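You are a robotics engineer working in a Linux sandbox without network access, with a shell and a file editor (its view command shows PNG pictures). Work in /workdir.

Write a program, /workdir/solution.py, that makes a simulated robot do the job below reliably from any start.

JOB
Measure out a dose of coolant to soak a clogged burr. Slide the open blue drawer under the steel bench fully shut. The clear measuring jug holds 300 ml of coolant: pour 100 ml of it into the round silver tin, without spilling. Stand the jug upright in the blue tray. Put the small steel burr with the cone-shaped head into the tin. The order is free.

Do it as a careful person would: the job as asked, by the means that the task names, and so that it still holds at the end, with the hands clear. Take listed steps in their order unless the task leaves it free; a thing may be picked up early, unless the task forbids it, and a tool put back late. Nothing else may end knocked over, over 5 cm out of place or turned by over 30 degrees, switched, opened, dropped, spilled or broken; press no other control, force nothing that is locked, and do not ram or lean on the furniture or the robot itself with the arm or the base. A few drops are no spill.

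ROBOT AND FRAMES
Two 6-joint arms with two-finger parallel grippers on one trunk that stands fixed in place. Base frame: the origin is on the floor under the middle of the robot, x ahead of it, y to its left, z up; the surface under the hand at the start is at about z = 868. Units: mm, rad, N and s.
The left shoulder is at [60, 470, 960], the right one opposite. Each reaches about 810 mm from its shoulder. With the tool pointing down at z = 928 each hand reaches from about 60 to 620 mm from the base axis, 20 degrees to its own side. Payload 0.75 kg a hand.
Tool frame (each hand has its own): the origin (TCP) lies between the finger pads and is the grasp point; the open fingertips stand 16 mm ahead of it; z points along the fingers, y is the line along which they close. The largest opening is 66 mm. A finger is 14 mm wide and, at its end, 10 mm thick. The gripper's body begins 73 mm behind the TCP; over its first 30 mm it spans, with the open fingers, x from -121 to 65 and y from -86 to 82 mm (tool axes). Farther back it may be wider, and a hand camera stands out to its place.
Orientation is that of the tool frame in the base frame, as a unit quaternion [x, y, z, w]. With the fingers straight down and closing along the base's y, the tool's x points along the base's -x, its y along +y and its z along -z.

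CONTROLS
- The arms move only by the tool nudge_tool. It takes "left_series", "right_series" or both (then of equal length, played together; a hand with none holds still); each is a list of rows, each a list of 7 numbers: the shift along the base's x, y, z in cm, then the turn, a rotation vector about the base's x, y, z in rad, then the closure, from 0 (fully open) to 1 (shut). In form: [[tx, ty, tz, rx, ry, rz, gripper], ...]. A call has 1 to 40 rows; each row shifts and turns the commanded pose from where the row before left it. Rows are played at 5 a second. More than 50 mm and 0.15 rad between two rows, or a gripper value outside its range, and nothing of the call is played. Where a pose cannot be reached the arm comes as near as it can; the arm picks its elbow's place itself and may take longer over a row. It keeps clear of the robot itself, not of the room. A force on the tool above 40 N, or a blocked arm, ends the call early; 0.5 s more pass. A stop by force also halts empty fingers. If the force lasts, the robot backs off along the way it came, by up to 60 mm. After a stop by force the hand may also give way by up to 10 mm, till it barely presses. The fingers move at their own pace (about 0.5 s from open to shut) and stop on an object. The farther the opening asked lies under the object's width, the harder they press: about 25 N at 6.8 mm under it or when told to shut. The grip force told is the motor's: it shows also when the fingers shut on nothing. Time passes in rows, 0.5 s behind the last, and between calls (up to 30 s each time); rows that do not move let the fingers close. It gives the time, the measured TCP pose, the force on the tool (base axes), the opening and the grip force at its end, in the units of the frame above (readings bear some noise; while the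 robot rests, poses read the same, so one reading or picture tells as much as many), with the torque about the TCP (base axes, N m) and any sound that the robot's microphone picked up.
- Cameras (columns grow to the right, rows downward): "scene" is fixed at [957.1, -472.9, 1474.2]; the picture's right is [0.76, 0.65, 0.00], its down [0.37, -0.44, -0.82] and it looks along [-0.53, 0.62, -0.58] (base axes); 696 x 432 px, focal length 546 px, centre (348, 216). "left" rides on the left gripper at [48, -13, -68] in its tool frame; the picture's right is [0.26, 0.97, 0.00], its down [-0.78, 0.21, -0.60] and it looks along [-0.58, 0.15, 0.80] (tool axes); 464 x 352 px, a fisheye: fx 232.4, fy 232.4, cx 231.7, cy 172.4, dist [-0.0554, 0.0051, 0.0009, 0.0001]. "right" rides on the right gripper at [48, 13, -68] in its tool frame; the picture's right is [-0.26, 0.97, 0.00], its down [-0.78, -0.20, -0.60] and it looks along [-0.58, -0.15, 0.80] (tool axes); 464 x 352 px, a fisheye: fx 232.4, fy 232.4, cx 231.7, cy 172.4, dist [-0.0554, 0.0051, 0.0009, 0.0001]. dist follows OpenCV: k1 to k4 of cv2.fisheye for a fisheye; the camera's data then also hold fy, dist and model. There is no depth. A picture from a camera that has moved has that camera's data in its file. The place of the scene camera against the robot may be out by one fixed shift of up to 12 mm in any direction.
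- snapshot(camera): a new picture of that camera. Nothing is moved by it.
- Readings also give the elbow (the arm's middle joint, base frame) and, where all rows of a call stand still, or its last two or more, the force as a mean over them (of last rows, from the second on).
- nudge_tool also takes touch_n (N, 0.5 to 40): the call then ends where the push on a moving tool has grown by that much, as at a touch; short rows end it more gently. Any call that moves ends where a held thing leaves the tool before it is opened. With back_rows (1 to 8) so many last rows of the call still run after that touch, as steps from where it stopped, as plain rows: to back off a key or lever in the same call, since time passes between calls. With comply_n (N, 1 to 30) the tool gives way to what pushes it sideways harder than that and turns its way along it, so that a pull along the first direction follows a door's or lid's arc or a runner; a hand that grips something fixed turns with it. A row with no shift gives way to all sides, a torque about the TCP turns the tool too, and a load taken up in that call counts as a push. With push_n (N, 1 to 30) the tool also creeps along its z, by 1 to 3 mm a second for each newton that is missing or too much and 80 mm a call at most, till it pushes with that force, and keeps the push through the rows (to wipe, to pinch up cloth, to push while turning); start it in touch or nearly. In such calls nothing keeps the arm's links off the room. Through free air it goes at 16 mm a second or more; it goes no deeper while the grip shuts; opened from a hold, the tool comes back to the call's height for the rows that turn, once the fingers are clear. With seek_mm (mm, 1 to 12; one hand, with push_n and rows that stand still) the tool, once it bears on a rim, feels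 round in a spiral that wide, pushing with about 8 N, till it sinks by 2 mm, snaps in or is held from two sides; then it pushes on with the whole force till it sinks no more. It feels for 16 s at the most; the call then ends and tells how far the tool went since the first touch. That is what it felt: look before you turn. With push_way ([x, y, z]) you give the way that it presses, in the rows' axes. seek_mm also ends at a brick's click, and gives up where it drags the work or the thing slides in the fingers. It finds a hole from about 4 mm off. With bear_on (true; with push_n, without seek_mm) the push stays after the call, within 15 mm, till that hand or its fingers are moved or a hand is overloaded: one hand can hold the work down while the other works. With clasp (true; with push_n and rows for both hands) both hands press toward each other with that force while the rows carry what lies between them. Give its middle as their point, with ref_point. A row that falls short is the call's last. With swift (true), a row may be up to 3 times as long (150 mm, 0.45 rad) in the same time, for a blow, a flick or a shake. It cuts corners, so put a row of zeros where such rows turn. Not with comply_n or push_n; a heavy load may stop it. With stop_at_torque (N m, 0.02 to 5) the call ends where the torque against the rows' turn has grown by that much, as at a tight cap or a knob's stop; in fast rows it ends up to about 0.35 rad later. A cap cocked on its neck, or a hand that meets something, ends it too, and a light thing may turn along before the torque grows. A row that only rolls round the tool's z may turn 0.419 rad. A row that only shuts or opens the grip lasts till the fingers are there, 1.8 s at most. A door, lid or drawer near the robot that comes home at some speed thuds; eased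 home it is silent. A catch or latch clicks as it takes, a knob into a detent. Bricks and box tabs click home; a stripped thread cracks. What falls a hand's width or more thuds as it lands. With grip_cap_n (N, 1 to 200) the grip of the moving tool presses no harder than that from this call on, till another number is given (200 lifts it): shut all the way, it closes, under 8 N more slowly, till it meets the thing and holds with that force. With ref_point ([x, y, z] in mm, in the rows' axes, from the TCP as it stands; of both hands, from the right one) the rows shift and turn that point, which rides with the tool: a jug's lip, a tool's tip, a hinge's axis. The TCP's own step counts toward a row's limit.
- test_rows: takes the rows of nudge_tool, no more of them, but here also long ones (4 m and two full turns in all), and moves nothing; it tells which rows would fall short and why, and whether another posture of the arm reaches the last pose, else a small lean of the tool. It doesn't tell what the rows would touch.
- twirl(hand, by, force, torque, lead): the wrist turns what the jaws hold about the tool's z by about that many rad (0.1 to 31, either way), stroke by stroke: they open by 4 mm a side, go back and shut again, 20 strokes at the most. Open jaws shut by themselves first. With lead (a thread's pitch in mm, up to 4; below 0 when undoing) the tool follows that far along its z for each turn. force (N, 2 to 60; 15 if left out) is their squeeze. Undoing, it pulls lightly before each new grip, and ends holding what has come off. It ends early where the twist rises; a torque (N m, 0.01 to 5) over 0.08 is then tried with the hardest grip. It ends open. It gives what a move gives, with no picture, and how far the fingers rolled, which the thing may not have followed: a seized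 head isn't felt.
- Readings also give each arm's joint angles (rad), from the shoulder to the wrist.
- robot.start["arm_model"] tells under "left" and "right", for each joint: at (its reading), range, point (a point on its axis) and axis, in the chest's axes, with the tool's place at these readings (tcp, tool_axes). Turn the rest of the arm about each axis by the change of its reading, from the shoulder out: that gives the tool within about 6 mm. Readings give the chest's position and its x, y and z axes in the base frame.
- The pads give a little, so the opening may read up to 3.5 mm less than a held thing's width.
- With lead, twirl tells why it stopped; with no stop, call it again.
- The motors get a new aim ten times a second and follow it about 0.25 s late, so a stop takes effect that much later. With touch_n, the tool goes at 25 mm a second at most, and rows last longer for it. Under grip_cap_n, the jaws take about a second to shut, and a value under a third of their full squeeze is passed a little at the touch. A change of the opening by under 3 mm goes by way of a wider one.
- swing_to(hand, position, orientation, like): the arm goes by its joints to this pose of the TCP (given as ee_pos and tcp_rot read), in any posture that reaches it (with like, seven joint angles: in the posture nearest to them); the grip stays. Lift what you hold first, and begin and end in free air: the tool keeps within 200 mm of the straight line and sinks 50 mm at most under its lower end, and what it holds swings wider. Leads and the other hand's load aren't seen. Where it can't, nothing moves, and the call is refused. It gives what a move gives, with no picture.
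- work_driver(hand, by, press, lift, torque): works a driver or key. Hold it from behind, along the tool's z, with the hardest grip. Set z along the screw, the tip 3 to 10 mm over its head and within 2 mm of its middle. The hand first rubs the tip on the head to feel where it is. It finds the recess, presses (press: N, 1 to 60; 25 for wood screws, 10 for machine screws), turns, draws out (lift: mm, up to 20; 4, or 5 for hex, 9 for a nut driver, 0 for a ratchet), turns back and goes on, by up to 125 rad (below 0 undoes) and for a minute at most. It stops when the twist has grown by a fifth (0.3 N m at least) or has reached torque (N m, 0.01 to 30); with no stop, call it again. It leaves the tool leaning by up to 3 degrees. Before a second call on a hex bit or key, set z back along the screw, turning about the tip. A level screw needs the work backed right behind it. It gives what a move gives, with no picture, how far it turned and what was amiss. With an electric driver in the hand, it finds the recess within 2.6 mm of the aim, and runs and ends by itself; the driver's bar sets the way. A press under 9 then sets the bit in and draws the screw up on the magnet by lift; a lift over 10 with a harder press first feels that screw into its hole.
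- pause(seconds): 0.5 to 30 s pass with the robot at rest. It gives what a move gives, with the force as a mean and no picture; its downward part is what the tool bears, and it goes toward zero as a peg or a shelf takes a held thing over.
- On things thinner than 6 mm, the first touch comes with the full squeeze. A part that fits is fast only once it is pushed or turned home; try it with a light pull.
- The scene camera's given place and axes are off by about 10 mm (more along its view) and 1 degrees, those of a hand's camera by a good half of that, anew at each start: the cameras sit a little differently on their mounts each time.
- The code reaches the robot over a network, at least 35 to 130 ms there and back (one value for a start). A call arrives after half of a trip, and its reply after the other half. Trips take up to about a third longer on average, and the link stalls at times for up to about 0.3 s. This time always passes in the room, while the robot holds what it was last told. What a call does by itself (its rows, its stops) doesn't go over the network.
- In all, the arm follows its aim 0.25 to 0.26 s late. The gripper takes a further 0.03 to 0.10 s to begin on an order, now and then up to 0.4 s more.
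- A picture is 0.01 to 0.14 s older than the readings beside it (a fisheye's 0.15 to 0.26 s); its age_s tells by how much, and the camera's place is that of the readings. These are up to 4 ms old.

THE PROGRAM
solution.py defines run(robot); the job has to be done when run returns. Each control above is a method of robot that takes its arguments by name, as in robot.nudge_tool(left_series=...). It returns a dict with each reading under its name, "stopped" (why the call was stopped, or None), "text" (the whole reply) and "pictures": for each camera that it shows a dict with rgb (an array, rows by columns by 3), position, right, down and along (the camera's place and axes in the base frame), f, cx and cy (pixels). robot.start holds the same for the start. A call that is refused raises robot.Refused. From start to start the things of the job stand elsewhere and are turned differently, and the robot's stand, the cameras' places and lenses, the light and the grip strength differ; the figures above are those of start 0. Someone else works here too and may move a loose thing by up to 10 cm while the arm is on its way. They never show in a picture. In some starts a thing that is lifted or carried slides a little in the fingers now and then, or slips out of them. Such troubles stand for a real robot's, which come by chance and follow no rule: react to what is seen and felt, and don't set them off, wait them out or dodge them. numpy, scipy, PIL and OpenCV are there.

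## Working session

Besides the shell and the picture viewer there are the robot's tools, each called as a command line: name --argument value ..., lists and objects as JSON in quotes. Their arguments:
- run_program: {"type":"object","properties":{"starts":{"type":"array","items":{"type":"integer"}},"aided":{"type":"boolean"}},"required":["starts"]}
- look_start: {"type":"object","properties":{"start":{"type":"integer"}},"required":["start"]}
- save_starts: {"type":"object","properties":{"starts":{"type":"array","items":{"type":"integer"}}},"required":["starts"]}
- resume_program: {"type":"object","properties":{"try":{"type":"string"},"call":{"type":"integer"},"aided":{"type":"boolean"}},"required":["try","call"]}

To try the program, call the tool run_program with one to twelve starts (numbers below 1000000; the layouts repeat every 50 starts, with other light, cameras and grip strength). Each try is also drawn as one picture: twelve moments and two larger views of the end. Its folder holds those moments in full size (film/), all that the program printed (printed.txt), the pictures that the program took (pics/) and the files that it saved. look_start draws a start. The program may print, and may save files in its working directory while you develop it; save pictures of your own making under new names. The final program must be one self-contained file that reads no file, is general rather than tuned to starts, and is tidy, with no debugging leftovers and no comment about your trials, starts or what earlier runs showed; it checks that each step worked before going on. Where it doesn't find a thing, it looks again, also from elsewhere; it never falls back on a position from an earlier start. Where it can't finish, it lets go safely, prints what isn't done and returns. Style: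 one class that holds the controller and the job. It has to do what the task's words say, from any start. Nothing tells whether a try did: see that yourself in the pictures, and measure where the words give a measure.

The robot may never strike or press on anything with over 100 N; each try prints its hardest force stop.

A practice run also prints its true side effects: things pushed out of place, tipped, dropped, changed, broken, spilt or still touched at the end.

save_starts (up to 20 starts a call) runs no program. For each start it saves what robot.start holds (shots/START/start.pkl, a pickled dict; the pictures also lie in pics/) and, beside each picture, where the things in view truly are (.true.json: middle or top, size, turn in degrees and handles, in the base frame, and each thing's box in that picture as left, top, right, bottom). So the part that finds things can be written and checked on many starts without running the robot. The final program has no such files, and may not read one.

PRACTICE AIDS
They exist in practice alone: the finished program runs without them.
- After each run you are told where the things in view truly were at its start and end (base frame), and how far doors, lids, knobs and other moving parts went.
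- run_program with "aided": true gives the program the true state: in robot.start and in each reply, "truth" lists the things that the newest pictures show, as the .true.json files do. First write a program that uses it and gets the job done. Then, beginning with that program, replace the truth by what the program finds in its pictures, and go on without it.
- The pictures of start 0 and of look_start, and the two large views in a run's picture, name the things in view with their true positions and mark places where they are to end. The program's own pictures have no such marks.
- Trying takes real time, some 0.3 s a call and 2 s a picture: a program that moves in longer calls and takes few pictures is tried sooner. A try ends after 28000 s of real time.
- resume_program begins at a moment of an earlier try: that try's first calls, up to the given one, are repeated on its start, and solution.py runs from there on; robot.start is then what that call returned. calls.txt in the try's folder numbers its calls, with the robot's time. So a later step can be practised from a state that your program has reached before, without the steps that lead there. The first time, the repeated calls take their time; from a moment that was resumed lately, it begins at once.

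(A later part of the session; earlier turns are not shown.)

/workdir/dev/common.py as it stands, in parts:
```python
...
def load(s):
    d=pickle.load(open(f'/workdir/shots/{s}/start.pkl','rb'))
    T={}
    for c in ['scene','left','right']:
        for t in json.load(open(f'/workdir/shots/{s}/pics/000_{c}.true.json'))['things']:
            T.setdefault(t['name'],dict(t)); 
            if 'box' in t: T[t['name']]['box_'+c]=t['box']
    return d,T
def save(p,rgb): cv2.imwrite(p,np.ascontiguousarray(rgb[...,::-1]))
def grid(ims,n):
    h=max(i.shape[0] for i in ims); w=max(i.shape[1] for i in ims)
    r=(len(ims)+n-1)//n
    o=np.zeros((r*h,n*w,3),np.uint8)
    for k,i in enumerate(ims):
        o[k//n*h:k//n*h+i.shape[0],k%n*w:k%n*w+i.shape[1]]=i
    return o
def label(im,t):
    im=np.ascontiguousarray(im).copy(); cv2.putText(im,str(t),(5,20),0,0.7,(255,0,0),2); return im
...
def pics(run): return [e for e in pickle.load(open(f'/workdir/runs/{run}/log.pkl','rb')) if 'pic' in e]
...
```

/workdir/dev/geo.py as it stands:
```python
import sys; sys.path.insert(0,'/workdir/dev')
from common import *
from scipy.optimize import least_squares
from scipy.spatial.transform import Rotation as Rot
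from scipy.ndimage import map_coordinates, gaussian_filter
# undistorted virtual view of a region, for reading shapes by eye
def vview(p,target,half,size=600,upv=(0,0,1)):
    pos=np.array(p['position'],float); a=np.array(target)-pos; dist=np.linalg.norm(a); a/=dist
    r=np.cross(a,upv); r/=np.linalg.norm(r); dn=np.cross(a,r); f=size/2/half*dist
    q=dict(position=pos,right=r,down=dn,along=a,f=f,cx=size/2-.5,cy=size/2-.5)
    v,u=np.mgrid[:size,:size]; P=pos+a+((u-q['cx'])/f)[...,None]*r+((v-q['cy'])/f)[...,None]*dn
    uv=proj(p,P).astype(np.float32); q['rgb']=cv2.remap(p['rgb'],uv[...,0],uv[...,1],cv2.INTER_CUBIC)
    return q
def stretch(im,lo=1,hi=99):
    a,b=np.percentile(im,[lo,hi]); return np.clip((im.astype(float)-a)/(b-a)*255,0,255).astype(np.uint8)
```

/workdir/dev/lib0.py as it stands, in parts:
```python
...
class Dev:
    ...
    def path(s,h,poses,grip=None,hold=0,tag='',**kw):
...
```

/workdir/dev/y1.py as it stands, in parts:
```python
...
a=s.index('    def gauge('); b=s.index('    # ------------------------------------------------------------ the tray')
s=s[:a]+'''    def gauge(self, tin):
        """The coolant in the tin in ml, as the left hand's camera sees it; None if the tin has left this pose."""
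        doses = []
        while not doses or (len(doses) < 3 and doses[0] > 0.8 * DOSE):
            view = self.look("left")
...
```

run_program --starts '[7,5,1,10]' --aided true

```text
start 7: the program ran to its end; ended at 471 s after 240 calls; force stops 0; side effects: jug tipped; spilled 294 ml or g; offcut tin was pushed out of place; slot gauge was pushed out of place; something was spilt; picture: runs/019_start7/film.png
truly, at the start (base frame, mm): left bench drawer middle [441.0, 200.0, 780.0], slid to 60.0 (shut 0.0, open 360.0); measuring jug middle [564.0, -36.0, 952.0], turned -167.0 degrees; offcut tin middle [492.0, -226.0, 905.0], turned -5.0 degrees; raw tray top [584.0, 293.0, 884.0], turned -86.0 degrees; cone burr middle [463.0, -300.0, 885.0], turned -90.0 degrees; hex key middle [390.0, 70.0, 751.0], turned -90.0 degrees; blue parts tray middle [584.0, 293.0, 900.0], turned -86.0 degrees
truly, at the end (base frame, mm): left bench drawer middle [501.0, 200.0, 780.0], slid to -0.0 (shut 0.0, open 360.0); measuring jug middle [644.0, -349.0, 928.0], turned 4.0 degrees; offcut tin middle [454.0, -308.0, 905.0], turned -25.0 degrees; raw tray top [584.0, 293.0, 884.0], turned -87.0 degrees; cone burr middle [462.0, -304.0, 889.0], turned 133.0 degrees; blue parts tray middle [584.0, 293.0, 900.0], turned -87.0 degrees; right bench drawer middle [501.0, -660.0, 780.0], slid to 0.0 (shut 0.0, open 360.0)
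truly, parts that move: left bench drawer slides from 0 (shut) to 360 (open) mm: 60 at the start, 0 to 60 on the way, -0 at the end; right bench drawer slides from 0 (shut) to 360 (open) mm: 0 at the start, 0 to 0 on the way, 0 at the end; bleed button slides from 0 (shut) to 4 (open) mm: -0 at the start, -0 to -0 on the way, -0 at the end
TEXT 65 ['heard: thud']
STOPPED 67 nudge_tool stopped in row 1 (right hand): the held thing left the tool; the commanded pose is now the measured one
STOPPED 97 nudge_tool stopped in row 7 (right hand): the held thing left the tool; the commanded pose is now the measured one
Trouble in trying to pour the dose: the jug has slipped out of the fingers
Trouble in trying to pour the dose: could not make out the jug and the tin
Trouble in trying to pour the dose: could not make out the jug and the tin
Trouble in trying to stand the jug in the tray: could not make out the jug and the tin
Trouble in trying to stand the jug in the tray: could not make out the jug and the tin
Trouble in trying to stand the jug in the tray: could not make out the jug and the tin
Not done: pour the dose; stand the jug in the tray
206 trace lines; calls 240 pics 85

start 5: the program ran to its end; ended at 421 s after 241 calls; force stops 0; side effects: none; picture: runs/019_start5/film.png
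truly, at the start (base frame, mm): left bench drawer middle [491.0, 200.0, 780.0], slid to 60.0 (shut 0.0, open 360.0); measuring jug middle [522.0, -53.0, 952.0], turned -163.0 degrees; offcut tin middle [467.0, -219.0, 905.0], turned -147.0 degrees; raw tray top [609.0, 274.0, 884.0], turned -148.0 degrees; cone burr middle [513.0, -300.0, 885.0], turned -90.0 degrees; hex key middle [440.0, 70.0, 751.0], turned -90.0 degrees
truly, at the end (base frame, mm): left bench drawer middle [551.0, 200.0, 780.0], slid to -0.0 (shut 0.0, open 360.0); measuring jug middle [607.0, 269.0, 956.0], turned -177.0 degrees; offcut tin middle [467.0, -219.0, 905.0], turned -147.0 degrees; raw tray top [609.0, 274.0, 884.0], turned -148.0 degrees; blue parts tray middle [609.0, 274.0, 900.0], turned -148.0 degrees
truly, parts that move: left bench drawer slides from 0 (shut) to 360 (open) mm: 60 at the start, -0 to 60 on the way, -0 at the end; right bench drawer slides from 0 (shut) to 360 (open) mm: 0 at the start, 0 to 0 on the way, 0 at the end
Done; the tin holds about 100 ml.
192 trace lines; calls 241 pics 66

start 1: the program ran to its end; ended at 507 s after 305 calls; force stops 1, the hardest at 52 N; side effects: raw tray was pushed out of place; picture: runs/019_start1/film.png
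truly, at the start (base frame, mm): left bench drawer middle [441.0, 150.0, 780.0], slid to 60.0 (shut 0.0, open 360.0); measuring jug middle [629.0, -96.0, 952.0], turned -2.0 degrees; offcut tin middle [413.0, -264.0, 905.0], turned 173.0 degrees; raw tray top [519.0, 183.0, 884.0], turned 161.0 degrees; cone burr middle [463.0, -350.0, 885.0], turned -90.0 degrees; blue parts tray middle [519.0, 183.0, 900.0], turned 161.0 degrees; hex key middle [390.0, 20.0, 751.0], turned -90.0 degrees
truly, at the end (base frame, mm): left bench drawer middle [501.0, 150.0, 780.0], slid to -0.0 (shut 0.0, open 360.0); measuring jug middle [603.0, 338.0, 956.0], turned 133.0 degrees; offcut tin middle [417.0, -258.0, 905.0], turned 171.0 degrees; raw tray top [621.0, 369.0, 884.0], turned 154.0 degrees; blue parts tray middle [621.0, 369.0, 900.0], turned 154.0 degrees; plug gauge middle [670.0, -525.0, 887.0], turned -70.0 degrees
truly, parts that move: left bench drawer slides from 0 (shut) to 360 (open) mm: 60 at the start, -0 to 60 on the way, -0 at the end; right bench drawer slides from 0 (shut) to 360 (open) mm: 0 at the start, 0 to 0 on the way, 0 at the end; main air valve turns from 0 (shut) to 90 (open) degrees: 0 at the start, 0 to 0 on the way, 0 at the end
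STOPPED 247 nudge_tool stopped in row 2 (left hand): the force on the tool passed its limit at 52 N (the readings are from after the stop); the commanded pose is now the measured one
Done; the tin holds about 105 ml.
233 trace lines; calls 305 pics 78

start 10: the program ran to its end; ended at 397 s after 240 calls; force stops 48, the hardest at 40 N; side effects: jug tipped; jug is still touched; picture: runs/019_start10/film.png
truly, at the start (base frame, mm): left bench drawer middle [441.0, 250.0, 780.0], slid to 60.0 (shut 0.0, open 360.0); measuring jug middle [622.0, 3.0, 952.0], turned 12.0 degrees; offcut tin middle [433.0, -99.0, 905.0], turned -2.0 degrees; raw tray top [545.0, 379.0, 884.0], turned 149.0 degrees; cone burr middle [463.0, -250.0, 885.0], turned -90.0 degrees; blue parts tray middle [545.0, 379.0, 900.0], turned 149.0 degrees; hex key middle [390.0, 120.0, 751.0], turned -90.0 degrees
truly, at the end (base frame, mm): left bench drawer middle [501.0, 250.0, 780.0], slid to -0.0 (shut 0.0, open 360.0); measuring jug middle [633.0, 101.0, 1247.0], turned 38.0 degrees; offcut tin middle [469.0, -140.0, 905.0], turned -5.0 degrees; raw tray top [545.0, 379.0, 884.0], turned 149.0 degrees; blue parts tray middle [545.0, 379.0, 900.0], turned 149.0 degrees
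truly, parts that move: left bench drawer slides from 0 (shut) to 360 (open) mm: 60 at the start, -0 to 60 on the way, -0 at the end; right bench drawer slides from 0 (shut) to 360 (open) mm: 0 at the start, 0 to 0 on the way, 0 at the end
TOPPED 205 nudge_tool stopped in row 11 (right hand): the force on the tool passed its limit at 40 N (the readings are from after the stop); the commanded pose is now the measured one
STOPPED 207 nudge_tool stopped in row 8 (right hand): the force on the tool passed its limit at 40 N (the readings are from after the stop); the commanded pose is now the measured one
STOPPED 209 nudge_tool stopped in row 8 (right hand): the force on the tool passed its limit at 40 N (the readings are from after the stop); the commanded pose is now the measured one
STOPPED 211 nudge_tool stopped in row 9 (right hand): the force on the tool passed its limit at 40 N (the readings are from after the stop); the commanded pose is now the measured one
STOPPED 213 nudge_tool stopped in row 8 (right hand): the force on the tool passed its limit at 40 N (the readings are from after the stop); the commanded pose is now the measured one
STOPPED 215 nudge_tool stopped in row 6 (right hand): the force on the tool passed its limit at 40 N (the readings are from after the stop); the commanded pose is now the measured one
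Trouble in trying to stand the jug in the tray: the right arm found no free way
STOPPED 220 nudge_tool stopped in row 9 (right hand): the force on the tool passed its limit at 40 N (the readings are from after the stop); the commanded pose is now the measured one
STOPPED 222 nudge_tool stopped in row 11 (right hand): the force on the tool passed its limit at 40 N (the readings are from after the stop); the commanded pose is now the measured one
STOPPED 224 nudge_tool stopped in row 10 (right hand): the force on the tool passed its limit at 40 N (the readings are from after the stop); the commanded pose is now the measured one
STOPPED 226 nudge_tool stopped in row 5 (right hand): the force on the tool passed its limit at 40 N (the readings are from after the stop); the commanded pose is now the measured one
STOPPED 228 nudge_tool stopped in row 10 (right hand): the force on the tool passed its limit at 40 N (the readings are from after the stop); the commanded pose is now the measured one
Trouble in trying to stand the jug in the tray: the right arm found no free way
Trouble in trying to clear the hands: the right arm found no free way
Trouble in trying to clear the hands: the right arm found no free way
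Trouble in trying to clear the hands: the right arm found no free way
Not done: pour the dose; stand the jug in the tray; clear the hands
123 trace lines; calls 240 pics 32
```

```bash
cd /workdir; cut -c1-250 runs/019_start7/trace.txt | sed -n 1,110p
```

```text
  0   0.0 > survey []
  5   9.2 < spot [right,view,jug] -> True 
  5   9.2 < spot [right,view,tin] -> True 
  7  13.1 < spot [right,view,jug] -> True 
  7  13.1 < spot [right,view,tin] -> True 
  9  18.4 < spot [right,view,jug] -> True 
  9  18.4 < spot [right,view,tin] -> False 
 11  22.3 < spot [right,view,jug] -> True 
 11  22.3 < spot [right,view,tin] -> True 
 11  22.3 locate jug [1.3 6.9 0. ] 1 tin [4.5 4.5 0. ] tray [-14.  -3.] -1 off [0. 0. 0. 0. 0. 0.] [ 0.   0.2 -0.3  1.2 -0.1  0.5]
 11  22.3 < locate [right,[jug,tin],3] -> None None
 14  33.5 < spot [left,view,jug] -> True 
 14  33.5 < spot [left,view,tin] -> True 
 16  36.3 < spot [left,view,jug] -> True 
 16  36.3 < spot [left,view,tin] -> True 
 18  40.8 < spot [left,view,jug] -> True 
 18  40.8 < spot [left,view,tin] -> True 
 18  40.8 locate jug [5.2 2.1 0. ] 1 tin [6.7 0.8 0. ] tray [-14.  -3.] -1 off [-0.3  0.2  0.2 -0.5 -0.1  0.1] [-0.5  0.2 -0.4  1.1 -0.1  0.5]
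 18  40.8 < locate [left,[jug,tin],3] -> None None
 23  48.3 tray jug [5.2 2.1 0. ] 1 tin [6.7 0.8 0. ] tray [6. 7.] -1 off [-0.3  0.2  0.2 -0.5 -0.1  0.1] [-0.5  0.2 -0.4  1.1 -0.1  0.5]
 23  48.3 < locate_tray [] -> None None
 23  48.3 survey jug [5.2 2.1 0. ] 1 tin [6.7 0.8 0. ] tray [6. 7.] -1 off [-0.3  0.2  0.2 -0.5 -0.1  0.1] [-0.5  0.2 -0.4  1.1 -0.1  0.5]
 23  48.3 < survey  -> None None
 23  48.3 > shut_drawer []
 25  52.1 < see_drawer [[330 180 835]] -> [302. 215. 835.] 
 27  53.2 < see_drawer [[302. 215. 835.]] -> [298. 210. 835.] 
 27  53.2 > push_drawer [[298. 210. 835.],6]
 28  54.8 < set_grip [left,0] -> None p=[ 262.  264. 1077.] e=[-2. -1. -0.] r=[-0.4  0.4 -0. ] w=0.1 F=[6.2, -5.0, 3.9]
 30  61.3 < move [left,([255.  60. 814.] yaw180 tilt150.0),80] -> None p=[256.  58. 812.] e=[ 1. -2. -2.] r=[-0.2 -0.2 -0.5] w=0.1 F=[0.7, -3.7, 4.8]
 31  65.9 < move [left,([318.  60. 814.] yaw180 tilt150.0),20] -> None p=[313.  58. 814.] e=[-5. -2.  0.] r=[-0.1  0.6  0. ] w=0.1 F=[-9.9, 14.4, 3.4]
 32  67.7 < move [left,([322.  60. 814.] yaw-180 tilt150.0),5] -> None p=[318.  58. 814.] e=[-4. -2. -0.] r=[-0.4  0.5  0.1] w=0.1 F=[-9.7, 14.8, 5.0]
 33  69.4 < move [left,([326.  60. 814.] yaw-180 tilt150.0),5] -> None p=[322.  58. 814.] e=[-4. -2.  0.] r=[-0.2  0.3 -0.1] w=0.1 F=[-10.5, 16.5, 3.2]
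 34  71.2 < move [left,([330.  60. 814.] yaw-180 tilt150.0),5] -> None p=[325.  57. 814.] e=[-5. -3. -0.] r=[-0.   0.2 -0.3] w=0.1 F=[-9.7, 14.0, 2.8]
 35  72.9 < move [left,([334.  60. 814.] yaw-180 tilt150.0),5] -> None p=[329.  57. 814.] e=[-5. -3.  0.] r=[-0.   0.2 -0.3] w=0.1 F=[-12.2, 14.7, 3.0]
 36  74.5 < move [left,([338.  60. 814.] yaw-180 tilt150.0),5] -> None p=[331.  57. 814.] e=[-7. -3. -0.] r=[ 0.   0.4 -0.4] w=0.1 F=[-10.2, 12.0, 3.0]
 37  76.3 < move [left,([342.  60. 814.] yaw-180 tilt150.0),5] -> None p=[337.  57. 814.] e=[-5. -3. -0.] r=[ 0.   0.2 -0.4] w=0.1 F=[-10.9, 14.8, 4.3]
 38  78.0 < move [left,([346.  60. 814.] yaw-180 tilt150.0),5] -> None p=[340.  57. 814.] e=[-6. -3. -0.] r=[ 0.   0.2 -0.4] w=0.1 F=[-10.0, 13.4, 3.8]
 39  79.8 < move [left,([350.  60. 814.] yaw-180 tilt150.0),5] -> None p=[344.  58. 814.] e=[-6. -2.  0.] r=[ 0.1  0.4 -0.4] w=0.1 F=[-10.8, 12.9, 2.8]
 40  81.5 < move [left,([354.  60. 814.] yaw-180 tilt150.0),5] -> None p=[344.  57. 814.] e=[-10.  -3.   0.] r=[-0.1  0.6 -0.2] w=0.1 F=[-15.1, 14.9, 4.7]
 41  83.1 < move [left,([358.  60. 814.] yaw-180 tilt150.0),5] -> None p=[345.  56. 814.] e=[-13.  -4.  -0.] r=[-0.1  0.8 -0.2] w=0.1 F=[-20.4, 20.7, 6.0]
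 42  85.9 < move [left,([255.  60. 814.] yaw180 tilt150.0),60] -> None p=[254.  61. 815.] e=[-1.  1.  1.] r=[ 0.3 -0.3  0.2] w=0.1 F=[4.4, -15.1, -7.7]
 43  87.9 < move [left,([255.  60. 924.] yaw180 tilt150.0)] -> None p=[254.  61. 925.] e=[-1.  1.  1.] r=[0.  0.3 0.4] w=0.1 F=[-0.6, 1.5, -9.5]
 44  89.2 < set_grip [left,66] -> None p=[254.  61. 927.] e=[-1.  1.  3.] r=[-0.   0.6  0.3] w=65.6 F=[0.4, -1.1, -7.0]
 44  89.2 < push_drawer  -> True 
 46  93.1 < see_drawer [[348. 210. 835.]] -> None 
 46  93.1 < shut_drawer  -> None 
 46  93.1 > put_burr []
 49  99.6 < burr_in [view,[ 476.  -305.2  880. ],220] -> ([ 460. -297.  880.] yaw180 tilt0.0) 
 51 101.8 < burr_in [view,[ 460.  -297.2  880. ],120] -> ([ 460. -299.  880.] yaw-172 tilt0.0) 
 51 101.8 > take_burr [([ 460. -299.  880.] yaw-172 tilt0.0)]
 53 104.1 < burr_in [view,[ 460.  -299.2  880. ],30] -> ([ 466. -299.  880.] yaw180 tilt0.0) 
 54 105.9 < set_grip [right,24] -> None p=[ 435. -301.  981.] e=[ 0.  1. -0.] r=[0.  0.1 0.2] w=24.2 F=[7.0, 4.4, -1.7]
 56 108.8 < move [right,([ 471. -303.  931.] yaw176 tilt156.8),60] -> None p=[ 472. -301.  934.] e=[1. 1. 3.] r=[ 0.3  0.1 -0.4] w=24.2 F=[-10.4, -5.0, 0.8]
 57 110.4 < move [right,([ 471. -303.  908.] yaw176 tilt156.8),30] -> None p=[ 469. -302.  906.] e=[-1.  0. -2.] r=[-0.1 -0.1  0.4] w=24.2 F=[1.3, 0.3, 6.0]
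 58 111.3 < move [right,([ 471. -303.  904.] yaw176 tilt156.8),15] -> None p=[ 472. -302.  905.] e=[1. 1. 1.] r=[ 0.1 -0.6 -0.1] w=24.2 F=[1.7, 0.2, 6.4]
 59 112.3 < move [right,([ 471. -303.  900.] yaw176 tilt156.8),15] -> None p=[ 471. -303.  901.] e=[ 0. -0.  1.] r=[-0.  -0.3 -0.1] w=24.2 F=[-0.6, -0.1, 10.4]
 60 113.3 < move [right,([ 471. -303.  896.] yaw176 tilt156.8),15] -> None p=[ 471. -303.  901.] e=[ 0. -0.  5.] r=[ 0.1 -0.5 -0.1] w=24.3 F=[-1.7, 0.0, 18.6]
 62 115.2 < set_grip [right,0] -> None p=[ 471. -303.  901.] e=[-0. -0.  1.] r=[-0.1 -0.1 -0.1] w=4.7 F=[0.3, 0.6, 0.4]
 63 116.5 < move [right,([ 471. -303.  921.] yaw176 tilt156.8),40] -> None p=[ 471. -305.  920.] e=[ 1. -2. -1.] r=[-0.6 -0.1  0. ] w=4.7 F=[1.9, 0.1, -10.0]
 64 118.7 < move [right,([ 440. -320.  979.] yaw176 tilt156.8),60] -> None p=[ 440. -321.  976.] e=[ 0. -1. -2.] r=[ 0.4  0.4 -0.1] w=4.7 F=[12.7, 4.5, -2.4]
 64 118.7 < take_burr  -> [8.7 0.8 9.9] 
 64 118.7 > drop_burr [[8.7 0.8 9.9]]
 66 120.9 < spot [right,view,tin] -> True 
 71 126.2 < drop_burr  -> None 
 72 127.6 < set_grip [right,66] -> None p=[ 508. -225.  973.] e=[ 0.  0. -0.] r=[-0.3  0.1  0.1] w=65.9 F=[-11.8, -7.1, -3.3]
 74 129.6 < spot [right,view,tin] -> True 
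 76 131.0 < spot [right,view,tin] -> True 
 76 131.0 < burr_lies_in_tin [] -> True 
 76 131.0 < put_burr  -> None 
 76 131.0 > pour_dose []
 79 134.1 < spot [right,view,jug] -> True 
 79 134.1 < spot [right,view,tin] -> True 
 79 134.1 locate jug [4.  1.1 0. ] 1 tin [3.3 1.1 0. ] tray [6. 7.] -1 off [-0.1  0.   0.4 -0.4 -0.1 -0.2] [-0.6 -0.1 -0.   1.3 -0.2  1. ]
 79 134.1 < locate [right,[jug,tin]] -> None None
 79 134.1 < best_grip [right] -> [right,grip[(0, 0)]] 
 80 135.9 > take_jug [right,grip[(0, 0)]]
 83 141.6 < set_grip [right,66] -> None p=[461. -61. 996.] e=[-2.  1. -1.] r=[-0.4  0.1  0.2] w=65.9 F=[1.4, 2.8, 5.1]
 84 143.2 < reach [right,[ 0.9  0.5  1.4 -0.9  0.7  1.2],60] -> None p=[495. -54. 970.] e=[1. 1. 1.] r=[ 0.4 -0.  -0. ] w=65.9 F=[-10.5, -11.2, 0.9] q3=82
 85 145.5 < reach [right,[ 0.9  0.6  1.3 -0.9  0.6  1.2],30] -> None p=[523. -50. 944.] e=[-1. -2.  0.] r=[0.3 0.  0. ] w=65.9 F=[-12.1, -12.9, 1.9] q3=77
 86 146.7 < set_grip [right,0] -> None p=[524. -49. 944.] e=[-0. -1.  0.] r=[ 0.2 -0.1  0.4] w=22.1 F=[-12.0, -12.7, 1.9]
 87 149.3 < reach [right,[ 0.9  0.5  1.3 -0.7  0.7  1. ],40] -> None p=[ 522.  -55. 1005.] e=[4. 1. 3.] r=[ 0.  -1.   0.4] w=22.4 F=[4.2, 4.2, -14.2] q3=74
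 88 149.3 < see_hold [right] -> True tool-in-jug d=[ 6.2 -1.6  1.3] r=[ 0.   1.9 -0.3] est centre [ 582.  -41. 1010.] ([593. -38. 938.] yaw-165 tilt0.9) w=22.4 TRUE jug [571.0, -41.0, 1013.0] yaw -166.0 tilt 1 foot 939.0
 88 149.3 < take_jug  -> None tool-in-jug d=[ 6.2 -1.6  1.3] r=[ 0.   1.9 -0.3] est centre [ 582.  -41. 1010.] ([593. -38. 938.] yaw-165 tilt0.9) w=22.4 TRUE jug [571.0, -41.0, 1013.0] yaw -166.0 tilt 1 foot 939.0
 94 169.3 < spot [left,view,tin] -> True 
 95 169.3 < gauge [([ 458. -318.  879.] yaw-0 tilt0.4)] -> 0.00 tool-in-jug d=[ 6.2 -1.6  1.3] r=[ 0.   1.9 -0.3] est centre [ 519. -349. 1038.] ([ 532. -383.  974.] yaw-87 tilt39.7) w=21.6 TRUE jug [527.0, -407.0, 975.0] yaw -85.0 tilt 44 foot 860.0
 96 169.3 < see_hold [right] -> False tool-in-jug d=[ 6.2 -1.6  1.3] r=[ 0.   1.9 -0.3] est centre [ 519. -349. 1038.] ([ 532. -383.  974.] yaw-87 tilt39.7) w=21.6 TRUE jug [527.0, -407.0, 975.0] yaw -85.0 tilt 44 foot 860.0
 99 175.7 < set_grip [right,66] -> None p=[ 493. -434. 1078.] e=[1. 2. 1.] r=[ 0.5 -0.1 -0.1] w=65.9 F=[12.8, -0.1, 2.7]
100 180.2 < move [right,([ 492. -450. 1156.] yaw-82 tilt169.7),50] -> None p=[ 491. -449. 1154.] e=[-1.  1. -2.] r=[0.2 0.5 0. ] w=65.9 F=[-2.8, 0.3, 1.2]
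101 181.2 < set_grip [right,66] -> None p=[ 491. -449. 1154.] e=[-1.  1. -2.] r=[0.2 0.5 0. ] w=65.9 F=[-1.9, 1.8, 1.5]
101 181.2 < release [right,([ 496. -421.  880.] yaw-84 tilt0.0)] -> None p=[ 491. -449. 1154.] e=[-1.  1. -2.] r=[0.2 0.5 0. ] w=65.9 F=[-1.9, 1.8, 1.5]
103 182.7 > pour_dose []
106 193.2 < spot [right,view,jug] -> False 
106 193.2 < spot [right,view,tin] -> True 
108 197.3 < spot [right,view,jug] -> False 
108 197.3 < spot [right,view,tin] -> True 
110 203.4 < spot [right,view,jug] -> False 
110 203.4 < spot [right,view,tin] -> True 
112 207.5 < spot [right,view,jug] -> False 
112 207.5 < spot [right,view,tin] -> True 
114 211.7 < spot [right,view,jug] -> False 
114 211.7 < spot [right,view,tin] -> True 
116 215.8 < spot [right,view,jug] -> False 
116 215.8 < spot [right,view,tin] -> True 
118 220.5 < spot [right,view,jug] -> False 
118 220.5 < spot [right,view,tin] -> True 
120 225.8 < spot [right,view,jug] -> False 
120 225.8 < spot [right,view,tin] -> True 
122 229.6 < spot [right,view,jug] -> False 
122 229.6 < spot [right,view,tin] -> True 
124 235.3 < spot [right,view,jug] -> False 
```

View /workdir/runs/019_start7/film.png

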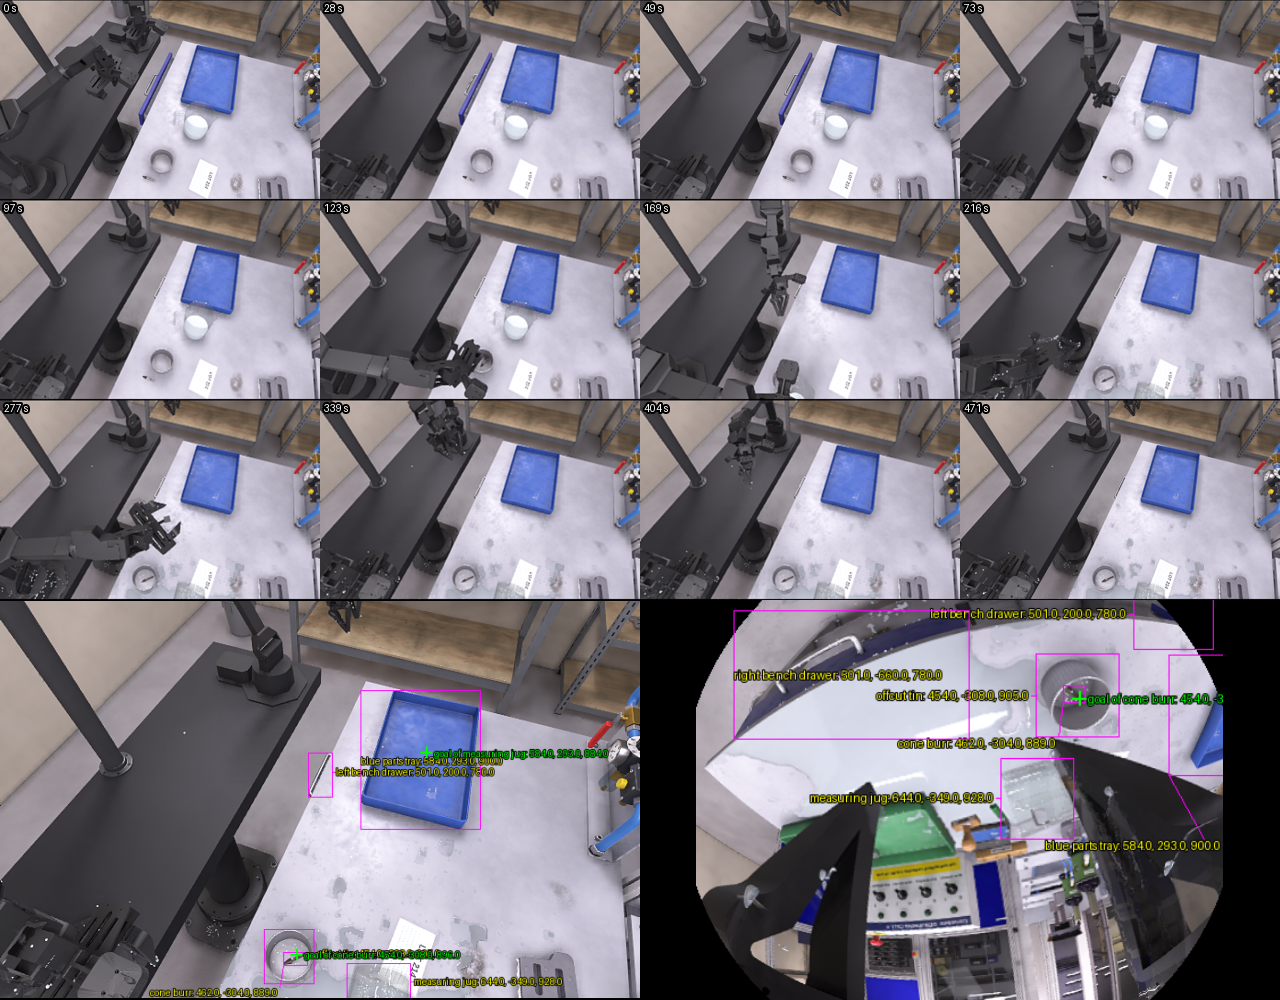

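```bash
cd /workdir; sed -n 62,70p runs/019_start7/calls.txt | cut -c1-200; sed -n 86,100p runs/019_start7/calls.txt | cut -c1-200; ls runs/019_start7/pics | grep -E '^(06|08|09)' | grep png; cd dev; cat common.py vis.py | head -60; python - <<'EOF'
import pickle,numpy as np
np.set_printoptions(precision=1,suppress=True,linewidth=200)
import sys; sys.path.insert(0,'.')
from vis import *
L=pickle.load(open('/workdir/runs/019_start7/log.pkl','rb'))
for l in L:
    if 60<l['n']<100:
        T=l['T']; print(l['n'],l['cam'],T['offcut tin']['centre'],T['measuring jug']['centre'],T['measuring jug']['tilt'],T['cone burr']['centre'],l['read']['right_ee_pos'],l['read']['right_grip_width'],l['where']['tin'][0])
M=pickle.load(open('/workdir/runs/019_start7/mlog.pkl','rb'))
for m in M:
    if 86<m['n']<100: print(m['n'],m['hand'],np.degrees(m['q0']),np.degrees(m['aim']),np.degrees(m['q']))
EOF
```

```text
62 115.2 s nudge_tool
63 116.5 s nudge_tool
64 118.7 s nudge_tool
65 120.9 s nudge_tool
66 121.0 s snapshot
67 122.1 s nudge_tool
68 122.8 s swing_to
69 125.4 s nudge_tool
70 126.2 s nudge_tool
86 146.7 s nudge_tool
87 149.3 s nudge_tool
88 149.3 s snapshot
89 159.2 s nudge_tool
90 161.9 s nudge_tool
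91 162.7 s nudge_tool
92 163.5 s nudge_tool
93 169.3 s nudge_tool
94 169.4 s snapshot
95 170.2 s snapshot
96 170.3 s snapshot
97 173.5 s nudge_tool
98 174.3 s swing_to
99 175.7 s nudge_tool
100 180.2 s nudge_tool
060_left.png
064_right.png
066_right.png
069_right.png
084_right.png
090_right.png
094_right.png
096_right.png
099_right.png
import pickle, json, numpy as np, cv2
def load(s):
    d=pickle.load(open(f'/workdir/shots/{s}/start.pkl','rb'))
    T={}
    for c in ['scene','left','right']:
        for t in json.load(open(f'/workdir/shots/{s}/pics/000_{c}.true.json'))['things']:
            T.setdefault(t['name'],dict(t)); 
            if 'box' in t: T[t['name']]['box_'+c]=t['box']
    return d,T
def save(p,rgb): cv2.imwrite(p,np.ascontiguousarray(rgb[...,::-1]))
def grid(ims,n):
    h=max(i.shape[0] for i in ims); w=max(i.shape[1] for i in ims)
    r=(len(ims)+n-1)//n
    o=np.zeros((r*h,n*w,3),np.uint8)
    for k,i in enumerate(ims):
        o[k//n*h:k//n*h+i.shape[0],k%n*w:k%n*w+i.shape[1]]=i
    return o
def label(im,t):
    im=np.ascontiguousarray(im).copy(); cv2.putText(im,str(t),(5,20),0,0.7,(255,0,0),2); return im
def proj(p,P):
    P=np.asarray(P,float); R=np.array([p['right'],p['down'],p['along']],float)
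    c=(P-np.asarray(p['position']))@R.T
    if p.get('model')=='fisheye':
        r=np.hypot(c[...,0],c[...,1])+1e-9; th=np.arctan2(r,c[...,2]); k=p['dist']
        td=th*(1+k[0]*th**2+k[1]*th**4+k[2]*th**6+k[3]*th**8)
        return np.stack([p['f']*td*c[...,0]/r+p['cx'],p['fy']*td*c[...,1]/r+p['cy']],-1)
    return np.stack([p['f']*c[...,0]/c[...,2]+p['cx'],p['f']*c[...,1]/c[...,2]+p['cy']],-1)
def circ(c,r,z,n=72):
    a=np.linspace(0,2*np.pi,n+1); return np.stack([c[0]+r*np.cos(a),c[1]+r*np.sin(a),np.full(n+1,z)],-1)
def draw(im,uv,s,col=(255,0,0),dots=False):
    q=np.round(((uv+0.5)*s-0.5)*8).astype(np.int32)
    if dots:
        for a in q: cv2.circle(im,(int(a[0]),int(a[1])),8,col,-1,cv2.LINE_AA,3)
    else: cv2.polylines(im,[q],False,col,1,cv2.LINE_AA,3)
def up(im,s): return cv2.resize(im,None,fx=s,fy=s,interpolation=cv2.INTER_CUBIC)
def rect(c,yaw,a,b,z,n=20):
    y=np.radians(yaw); u=np.array([np.cos(y),np.sin(y)]); v=np.array([-u[1],u[0]])
    C=[np.array(c[:2])+i*a*u+j*b*v for i,j in [(1,1),(-1,1),(-1,-1),(1,-1),(1,1)]]
    P=np.concatenate([np.linspace(C[i],C[i+1],n) for i in range(4)])
    return np.c_[P,np.full(len(P),z)]
def overlay(p,T,s):
    im=up(p['rgb'],s)
    t=T['offcut tin']['centre']; draw(im,proj(p,circ(t,44,930)),s)
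    r=T['raw tray']; draw(im,proj(p,rect(r['top'],r['yaw'],200,125,920)),s,(255,255,0))
    j=T['measuring jug']; y=np.radians(j['yaw']); u=np.array([np.cos(y),np.sin(y),0])
    c=np.array(j['centre'])-13*u
    draw(im,proj(p,circ(c,60,1025)),s); draw(im,proj(p,circ(c,48,880)),s)
    h=np.array(j['handles'][0]); draw(im,proj(p,np.array([h-[0,0,40],h+[0,0,50]])),s)
    b=np.array(T['cone burr']['centre']); draw(im,proj(p,np.array([b-[25,0,0],b+[25,0,0]])),s)
    return im
def pics(run): return [e for e in pickle.load(open(f'/workdir/runs/{run}/log.pkl','rb')) if 'pic' in e]
COL=[(255,0,0),(0,150,0),(0,0,255),(200,150,0),(200,0,200),(0,170,170),(0,0,0),(130,130,130),(255,120,0),(120,0,255)]
def plot(curves,w=900,h=400,xs=5,ys=None):
    im=np.full((h,w,3),255,np.uint8); X=np.concatenate([c[0] for c in curves]); Y=np.concatenate([c[1] for c in curves]); x0,x1,y0,y1=X.min(),X.max(),Y.min(),Y.max()
    fx=lambda x:30+(np.asarray(x)-x0)/(x1-x0)*(w-40); fy=lambda y:h-20-(np.asarray(y)-y0)/(y1-y0+1e-9)*(h-30)
    for x in np.arange(np.ceil(x0/xs)*xs,x1,xs): cv2.line(im,(int(fx(x)),0),(int(fx(x)),h),(220,220,220)); cv2.putText(im,'%g'%x,(int(fx(x))-8,h-5),0,.4,(0,0,0))
    for y in (np.linspace(y0,y1,5) if ys is None else np.arange(np.ceil(y0/ys)*ys,y1,ys)): cv2.line(im,(0,int(fy(y))),(w,int(fy(y))),(220,220,220)); cv2.putText(im,'%.3g'%y,(0,int(fy(y))),0,.4,(0,0,0))
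    for k,c in enumerate(curves): cv2.polylines(im,[(np.stack([fx(c[0]),fy(c[1])],1)*8).astype(np.int32)],False,COL[k%10],1,cv2.LINE_AA,3)
    return im
import sys; sys.path.insert(0,'/workdir/dev')
66 right [492.0, -227.0, 905.0] [564.0, -36.0, 952.0] 0 [512.0, -248.0, 906.0] [494.1, -249.6, 1056.7] 0.1 [ 498.7 -225.2  880. ]
71 right [492.0, -227.0, 905.0] [564.0, -36.0, 952.0] 0 [502.0, -221.0, 889.0] [506.0, -225.7, 972.7] 0.1 [ 498.8 -224.3  880. ]
74 right [492.0, -227.0, 905.0] [564.0, -36.0, 952.0] 0 [502.0, -221.0, 889.0] [499.1, -246.4, 996.4] 65.9 [ 498.8 -224.3  880. ]
76 right [492.0, -227.0, 905.0] [564.0, -36.0, 952.0] 0 [502.0, -221.0, 889.0] [504.4, -254.2, 994.6] 65.9 [ 495.6 -225.3  880. ]
79 right [492.0, -227.0, 905.0] [564.0, -36.0, 952.0] 0 [502.0, -221.0, 889.0] [454.0, -211.9, 1100.2] 65.9 [ 494.2 -226.   880. ]
82 right [492.0, -227.0, 905.0] [564.0, -36.0, 952.0] 0 [502.0, -221.0, 889.0] [459.0, -58.3, 998.4] 65.9 [ 495.3 -225.9  880. ]
88 right [492.0, -227.0, 905.0] [571.0, -41.0, 1013.0] 1 [502.0, -221.0, 889.0] [518.9, -51.4, 1005.7] 22.4 [ 495.3 -225.9  880. ]
94 left [457.0, -312.0, 905.0] [527.0, -407.0, 975.0] 44 [467.0, -311.0, 889.0] [519.6, -399.6, 1070.0] 21.6 [ 495.3 -225.9  880. ]
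95 left [457.0, -312.0, 905.0] [527.0, -407.0, 975.0] 44 [467.0, -311.0, 889.0] [519.6, -399.6, 1070.0] 21.6 [ 458.3 -317.5  880. ]
96 right [457.0, -312.0, 905.0] [527.0, -407.0, 975.0] 44 [467.0, -311.0, 889.0] [519.6, -399.6, 1070.0] 21.6 [ 458.3 -317.5  880. ]
87 right [ 50.5  33.4  77.3 -49.7  36.2  68.8] [ 50.6  28.2  74.3 -42.8  42.3  60. ] [ 50.5  28.6  73.7 -43.6  41.8  59.8]
90 right [ 50.5  28.6  73.7 -43.6  41.8  59.8] [  2.6  18.4  66.3  12.6  91.1 -95.2] [  2.6  16.9  66.4  14.3  91.6 -95.2]
91 right [  2.6  16.9  66.4  14.3  91.6 -95.2] [  2.6  18.4  66.3  12.6  91.1 -95.2] [  2.9  17.1  66.   13.8  91.3 -95. ]
92 right [  2.9  17.1  66.   13.8  91.3 -95. ] [  2.6  18.4  66.3  12.6  91.1 -95.2] [  3.   17.2  65.8  13.3  91.  -95. ]
93 left [  6.7 -31.4 107.5  -2.3  84.4   6.8] [ 63.3  29.8  65.5  -8.6  26.2 110.2] [ 63.3  29.7  65.6  -7.4  25.5 108.9]
98 right [  3.   17.3  65.7  13.3  91.  -95.2] [ -0.2  14.6  68.   10.4  96.9 -96.4] [ -0.1  14.7  67.7  10.9  96.8 -96.3]
```

```bash
cd /workdir/dev; cat vis.py fake.py | head -40; python - <<'EOF'
from common import *
L=pics('019_start7')
ims=[label(l['pic']['rgb'],l['n']) for l in L if l['n'] in (66,71,82,88,94,96)]
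save('/tmp/a.png',grid(ims,3))
EOF
```

```text
import sys; sys.path.insert(0,'/workdir/dev')
from geo import *
import os
for f in ['a_base','b_shapes','c_vision','d_outlines','e_find','f_grips']:
    if os.path.exists(f'/workdir/src/{f}.py'): exec(open(f'/workdir/src/{f}.py').read())
np.set_printoptions(precision=1,suppress=True,linewidth=200)
def show(view,outline,pose,half=110,size=330,centre=None,col=(255,0,0),txt=''):
    P,T=outline((view['eye']-pose[0])@pose[1]); P=pose[0]+P@pose[1].T
    p=dict(view); p['position']=view['eye']; p['right'],p['down'],p['along']=view['axes']
    v=vview(p,P.mean(0) if centre is None else centre,half,size); im=np.ascontiguousarray(v['rgb'])
    draw(im,proj(v,P),1,col,True); cv2.putText(im,txt,(3,14),0,0.45,(255,255,0),1,cv2.LINE_AA); return im
def tool_of(read,h): return np.array(read[h+'_ee_pos'],float),Rotation.from_quat(read[h+'_tcp_rot']).as_matrix()
def hand_view(pic,read,h,err):
    v=make_view(pic); v['eye']=v['eye']+err@v['axes']; cover_fingers(v,tool_of(read,h),read[h+'_grip_width']); return v
_ME={}
def mount(s,h):
    fn='/workdir/dev/mounts.pkl'
    if not _ME and os.path.exists(fn): _ME.update(pickle.load(open(fn,'rb')))
    if (s,h) not in _ME:
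        d,T=load(s); _ME[s,h]=mount_error(make_view(d['pictures'][h]),tool_of(d,h))[0]; pickle.dump(_ME,open(fn,'wb'))
    return _ME[s,h]
def start_view(s,c):
    d,T=load(s)
    return (make_view(d['pictures'][c]) if c=='scene' else hand_view(d['pictures'][c],d,c,mount(s,c))),T
def true_jug(T):
    j=T['measuring jug']; y=rad(j['yaw']); c=np.array(j['centre'],float)-13*heading(y); c[2]=j['foot_top_z'][0]; return c,about_z(y)
def true_tin(T): return np.array(T['offcut tin']['centre'],float)-25*UP,np.eye(3)
def seek(v,outline,pose,span=60,step=4):
    P,Tn=(p@pose[1].T for p in outline((v['eye']-pose[0])@pose[1])); g=np.mgrid[-span:span+1:step,-span:span+1:step,0:1].reshape(3,-1).T
    sc=agreement(blur(v['edges'],1.5),*across(v,pose[0]+g[:,None]+P,Tn)).mean(1); return pose[0]+g[sc.argmax()],pose[1]
from vis import *
import glob
exec(''.join(open(f).read() for f in sorted(glob.glob('/workdir/src/[m-y]_*.py'))))
class Bot:
    def __init__(s,n): s.start=load(n)[0]
```

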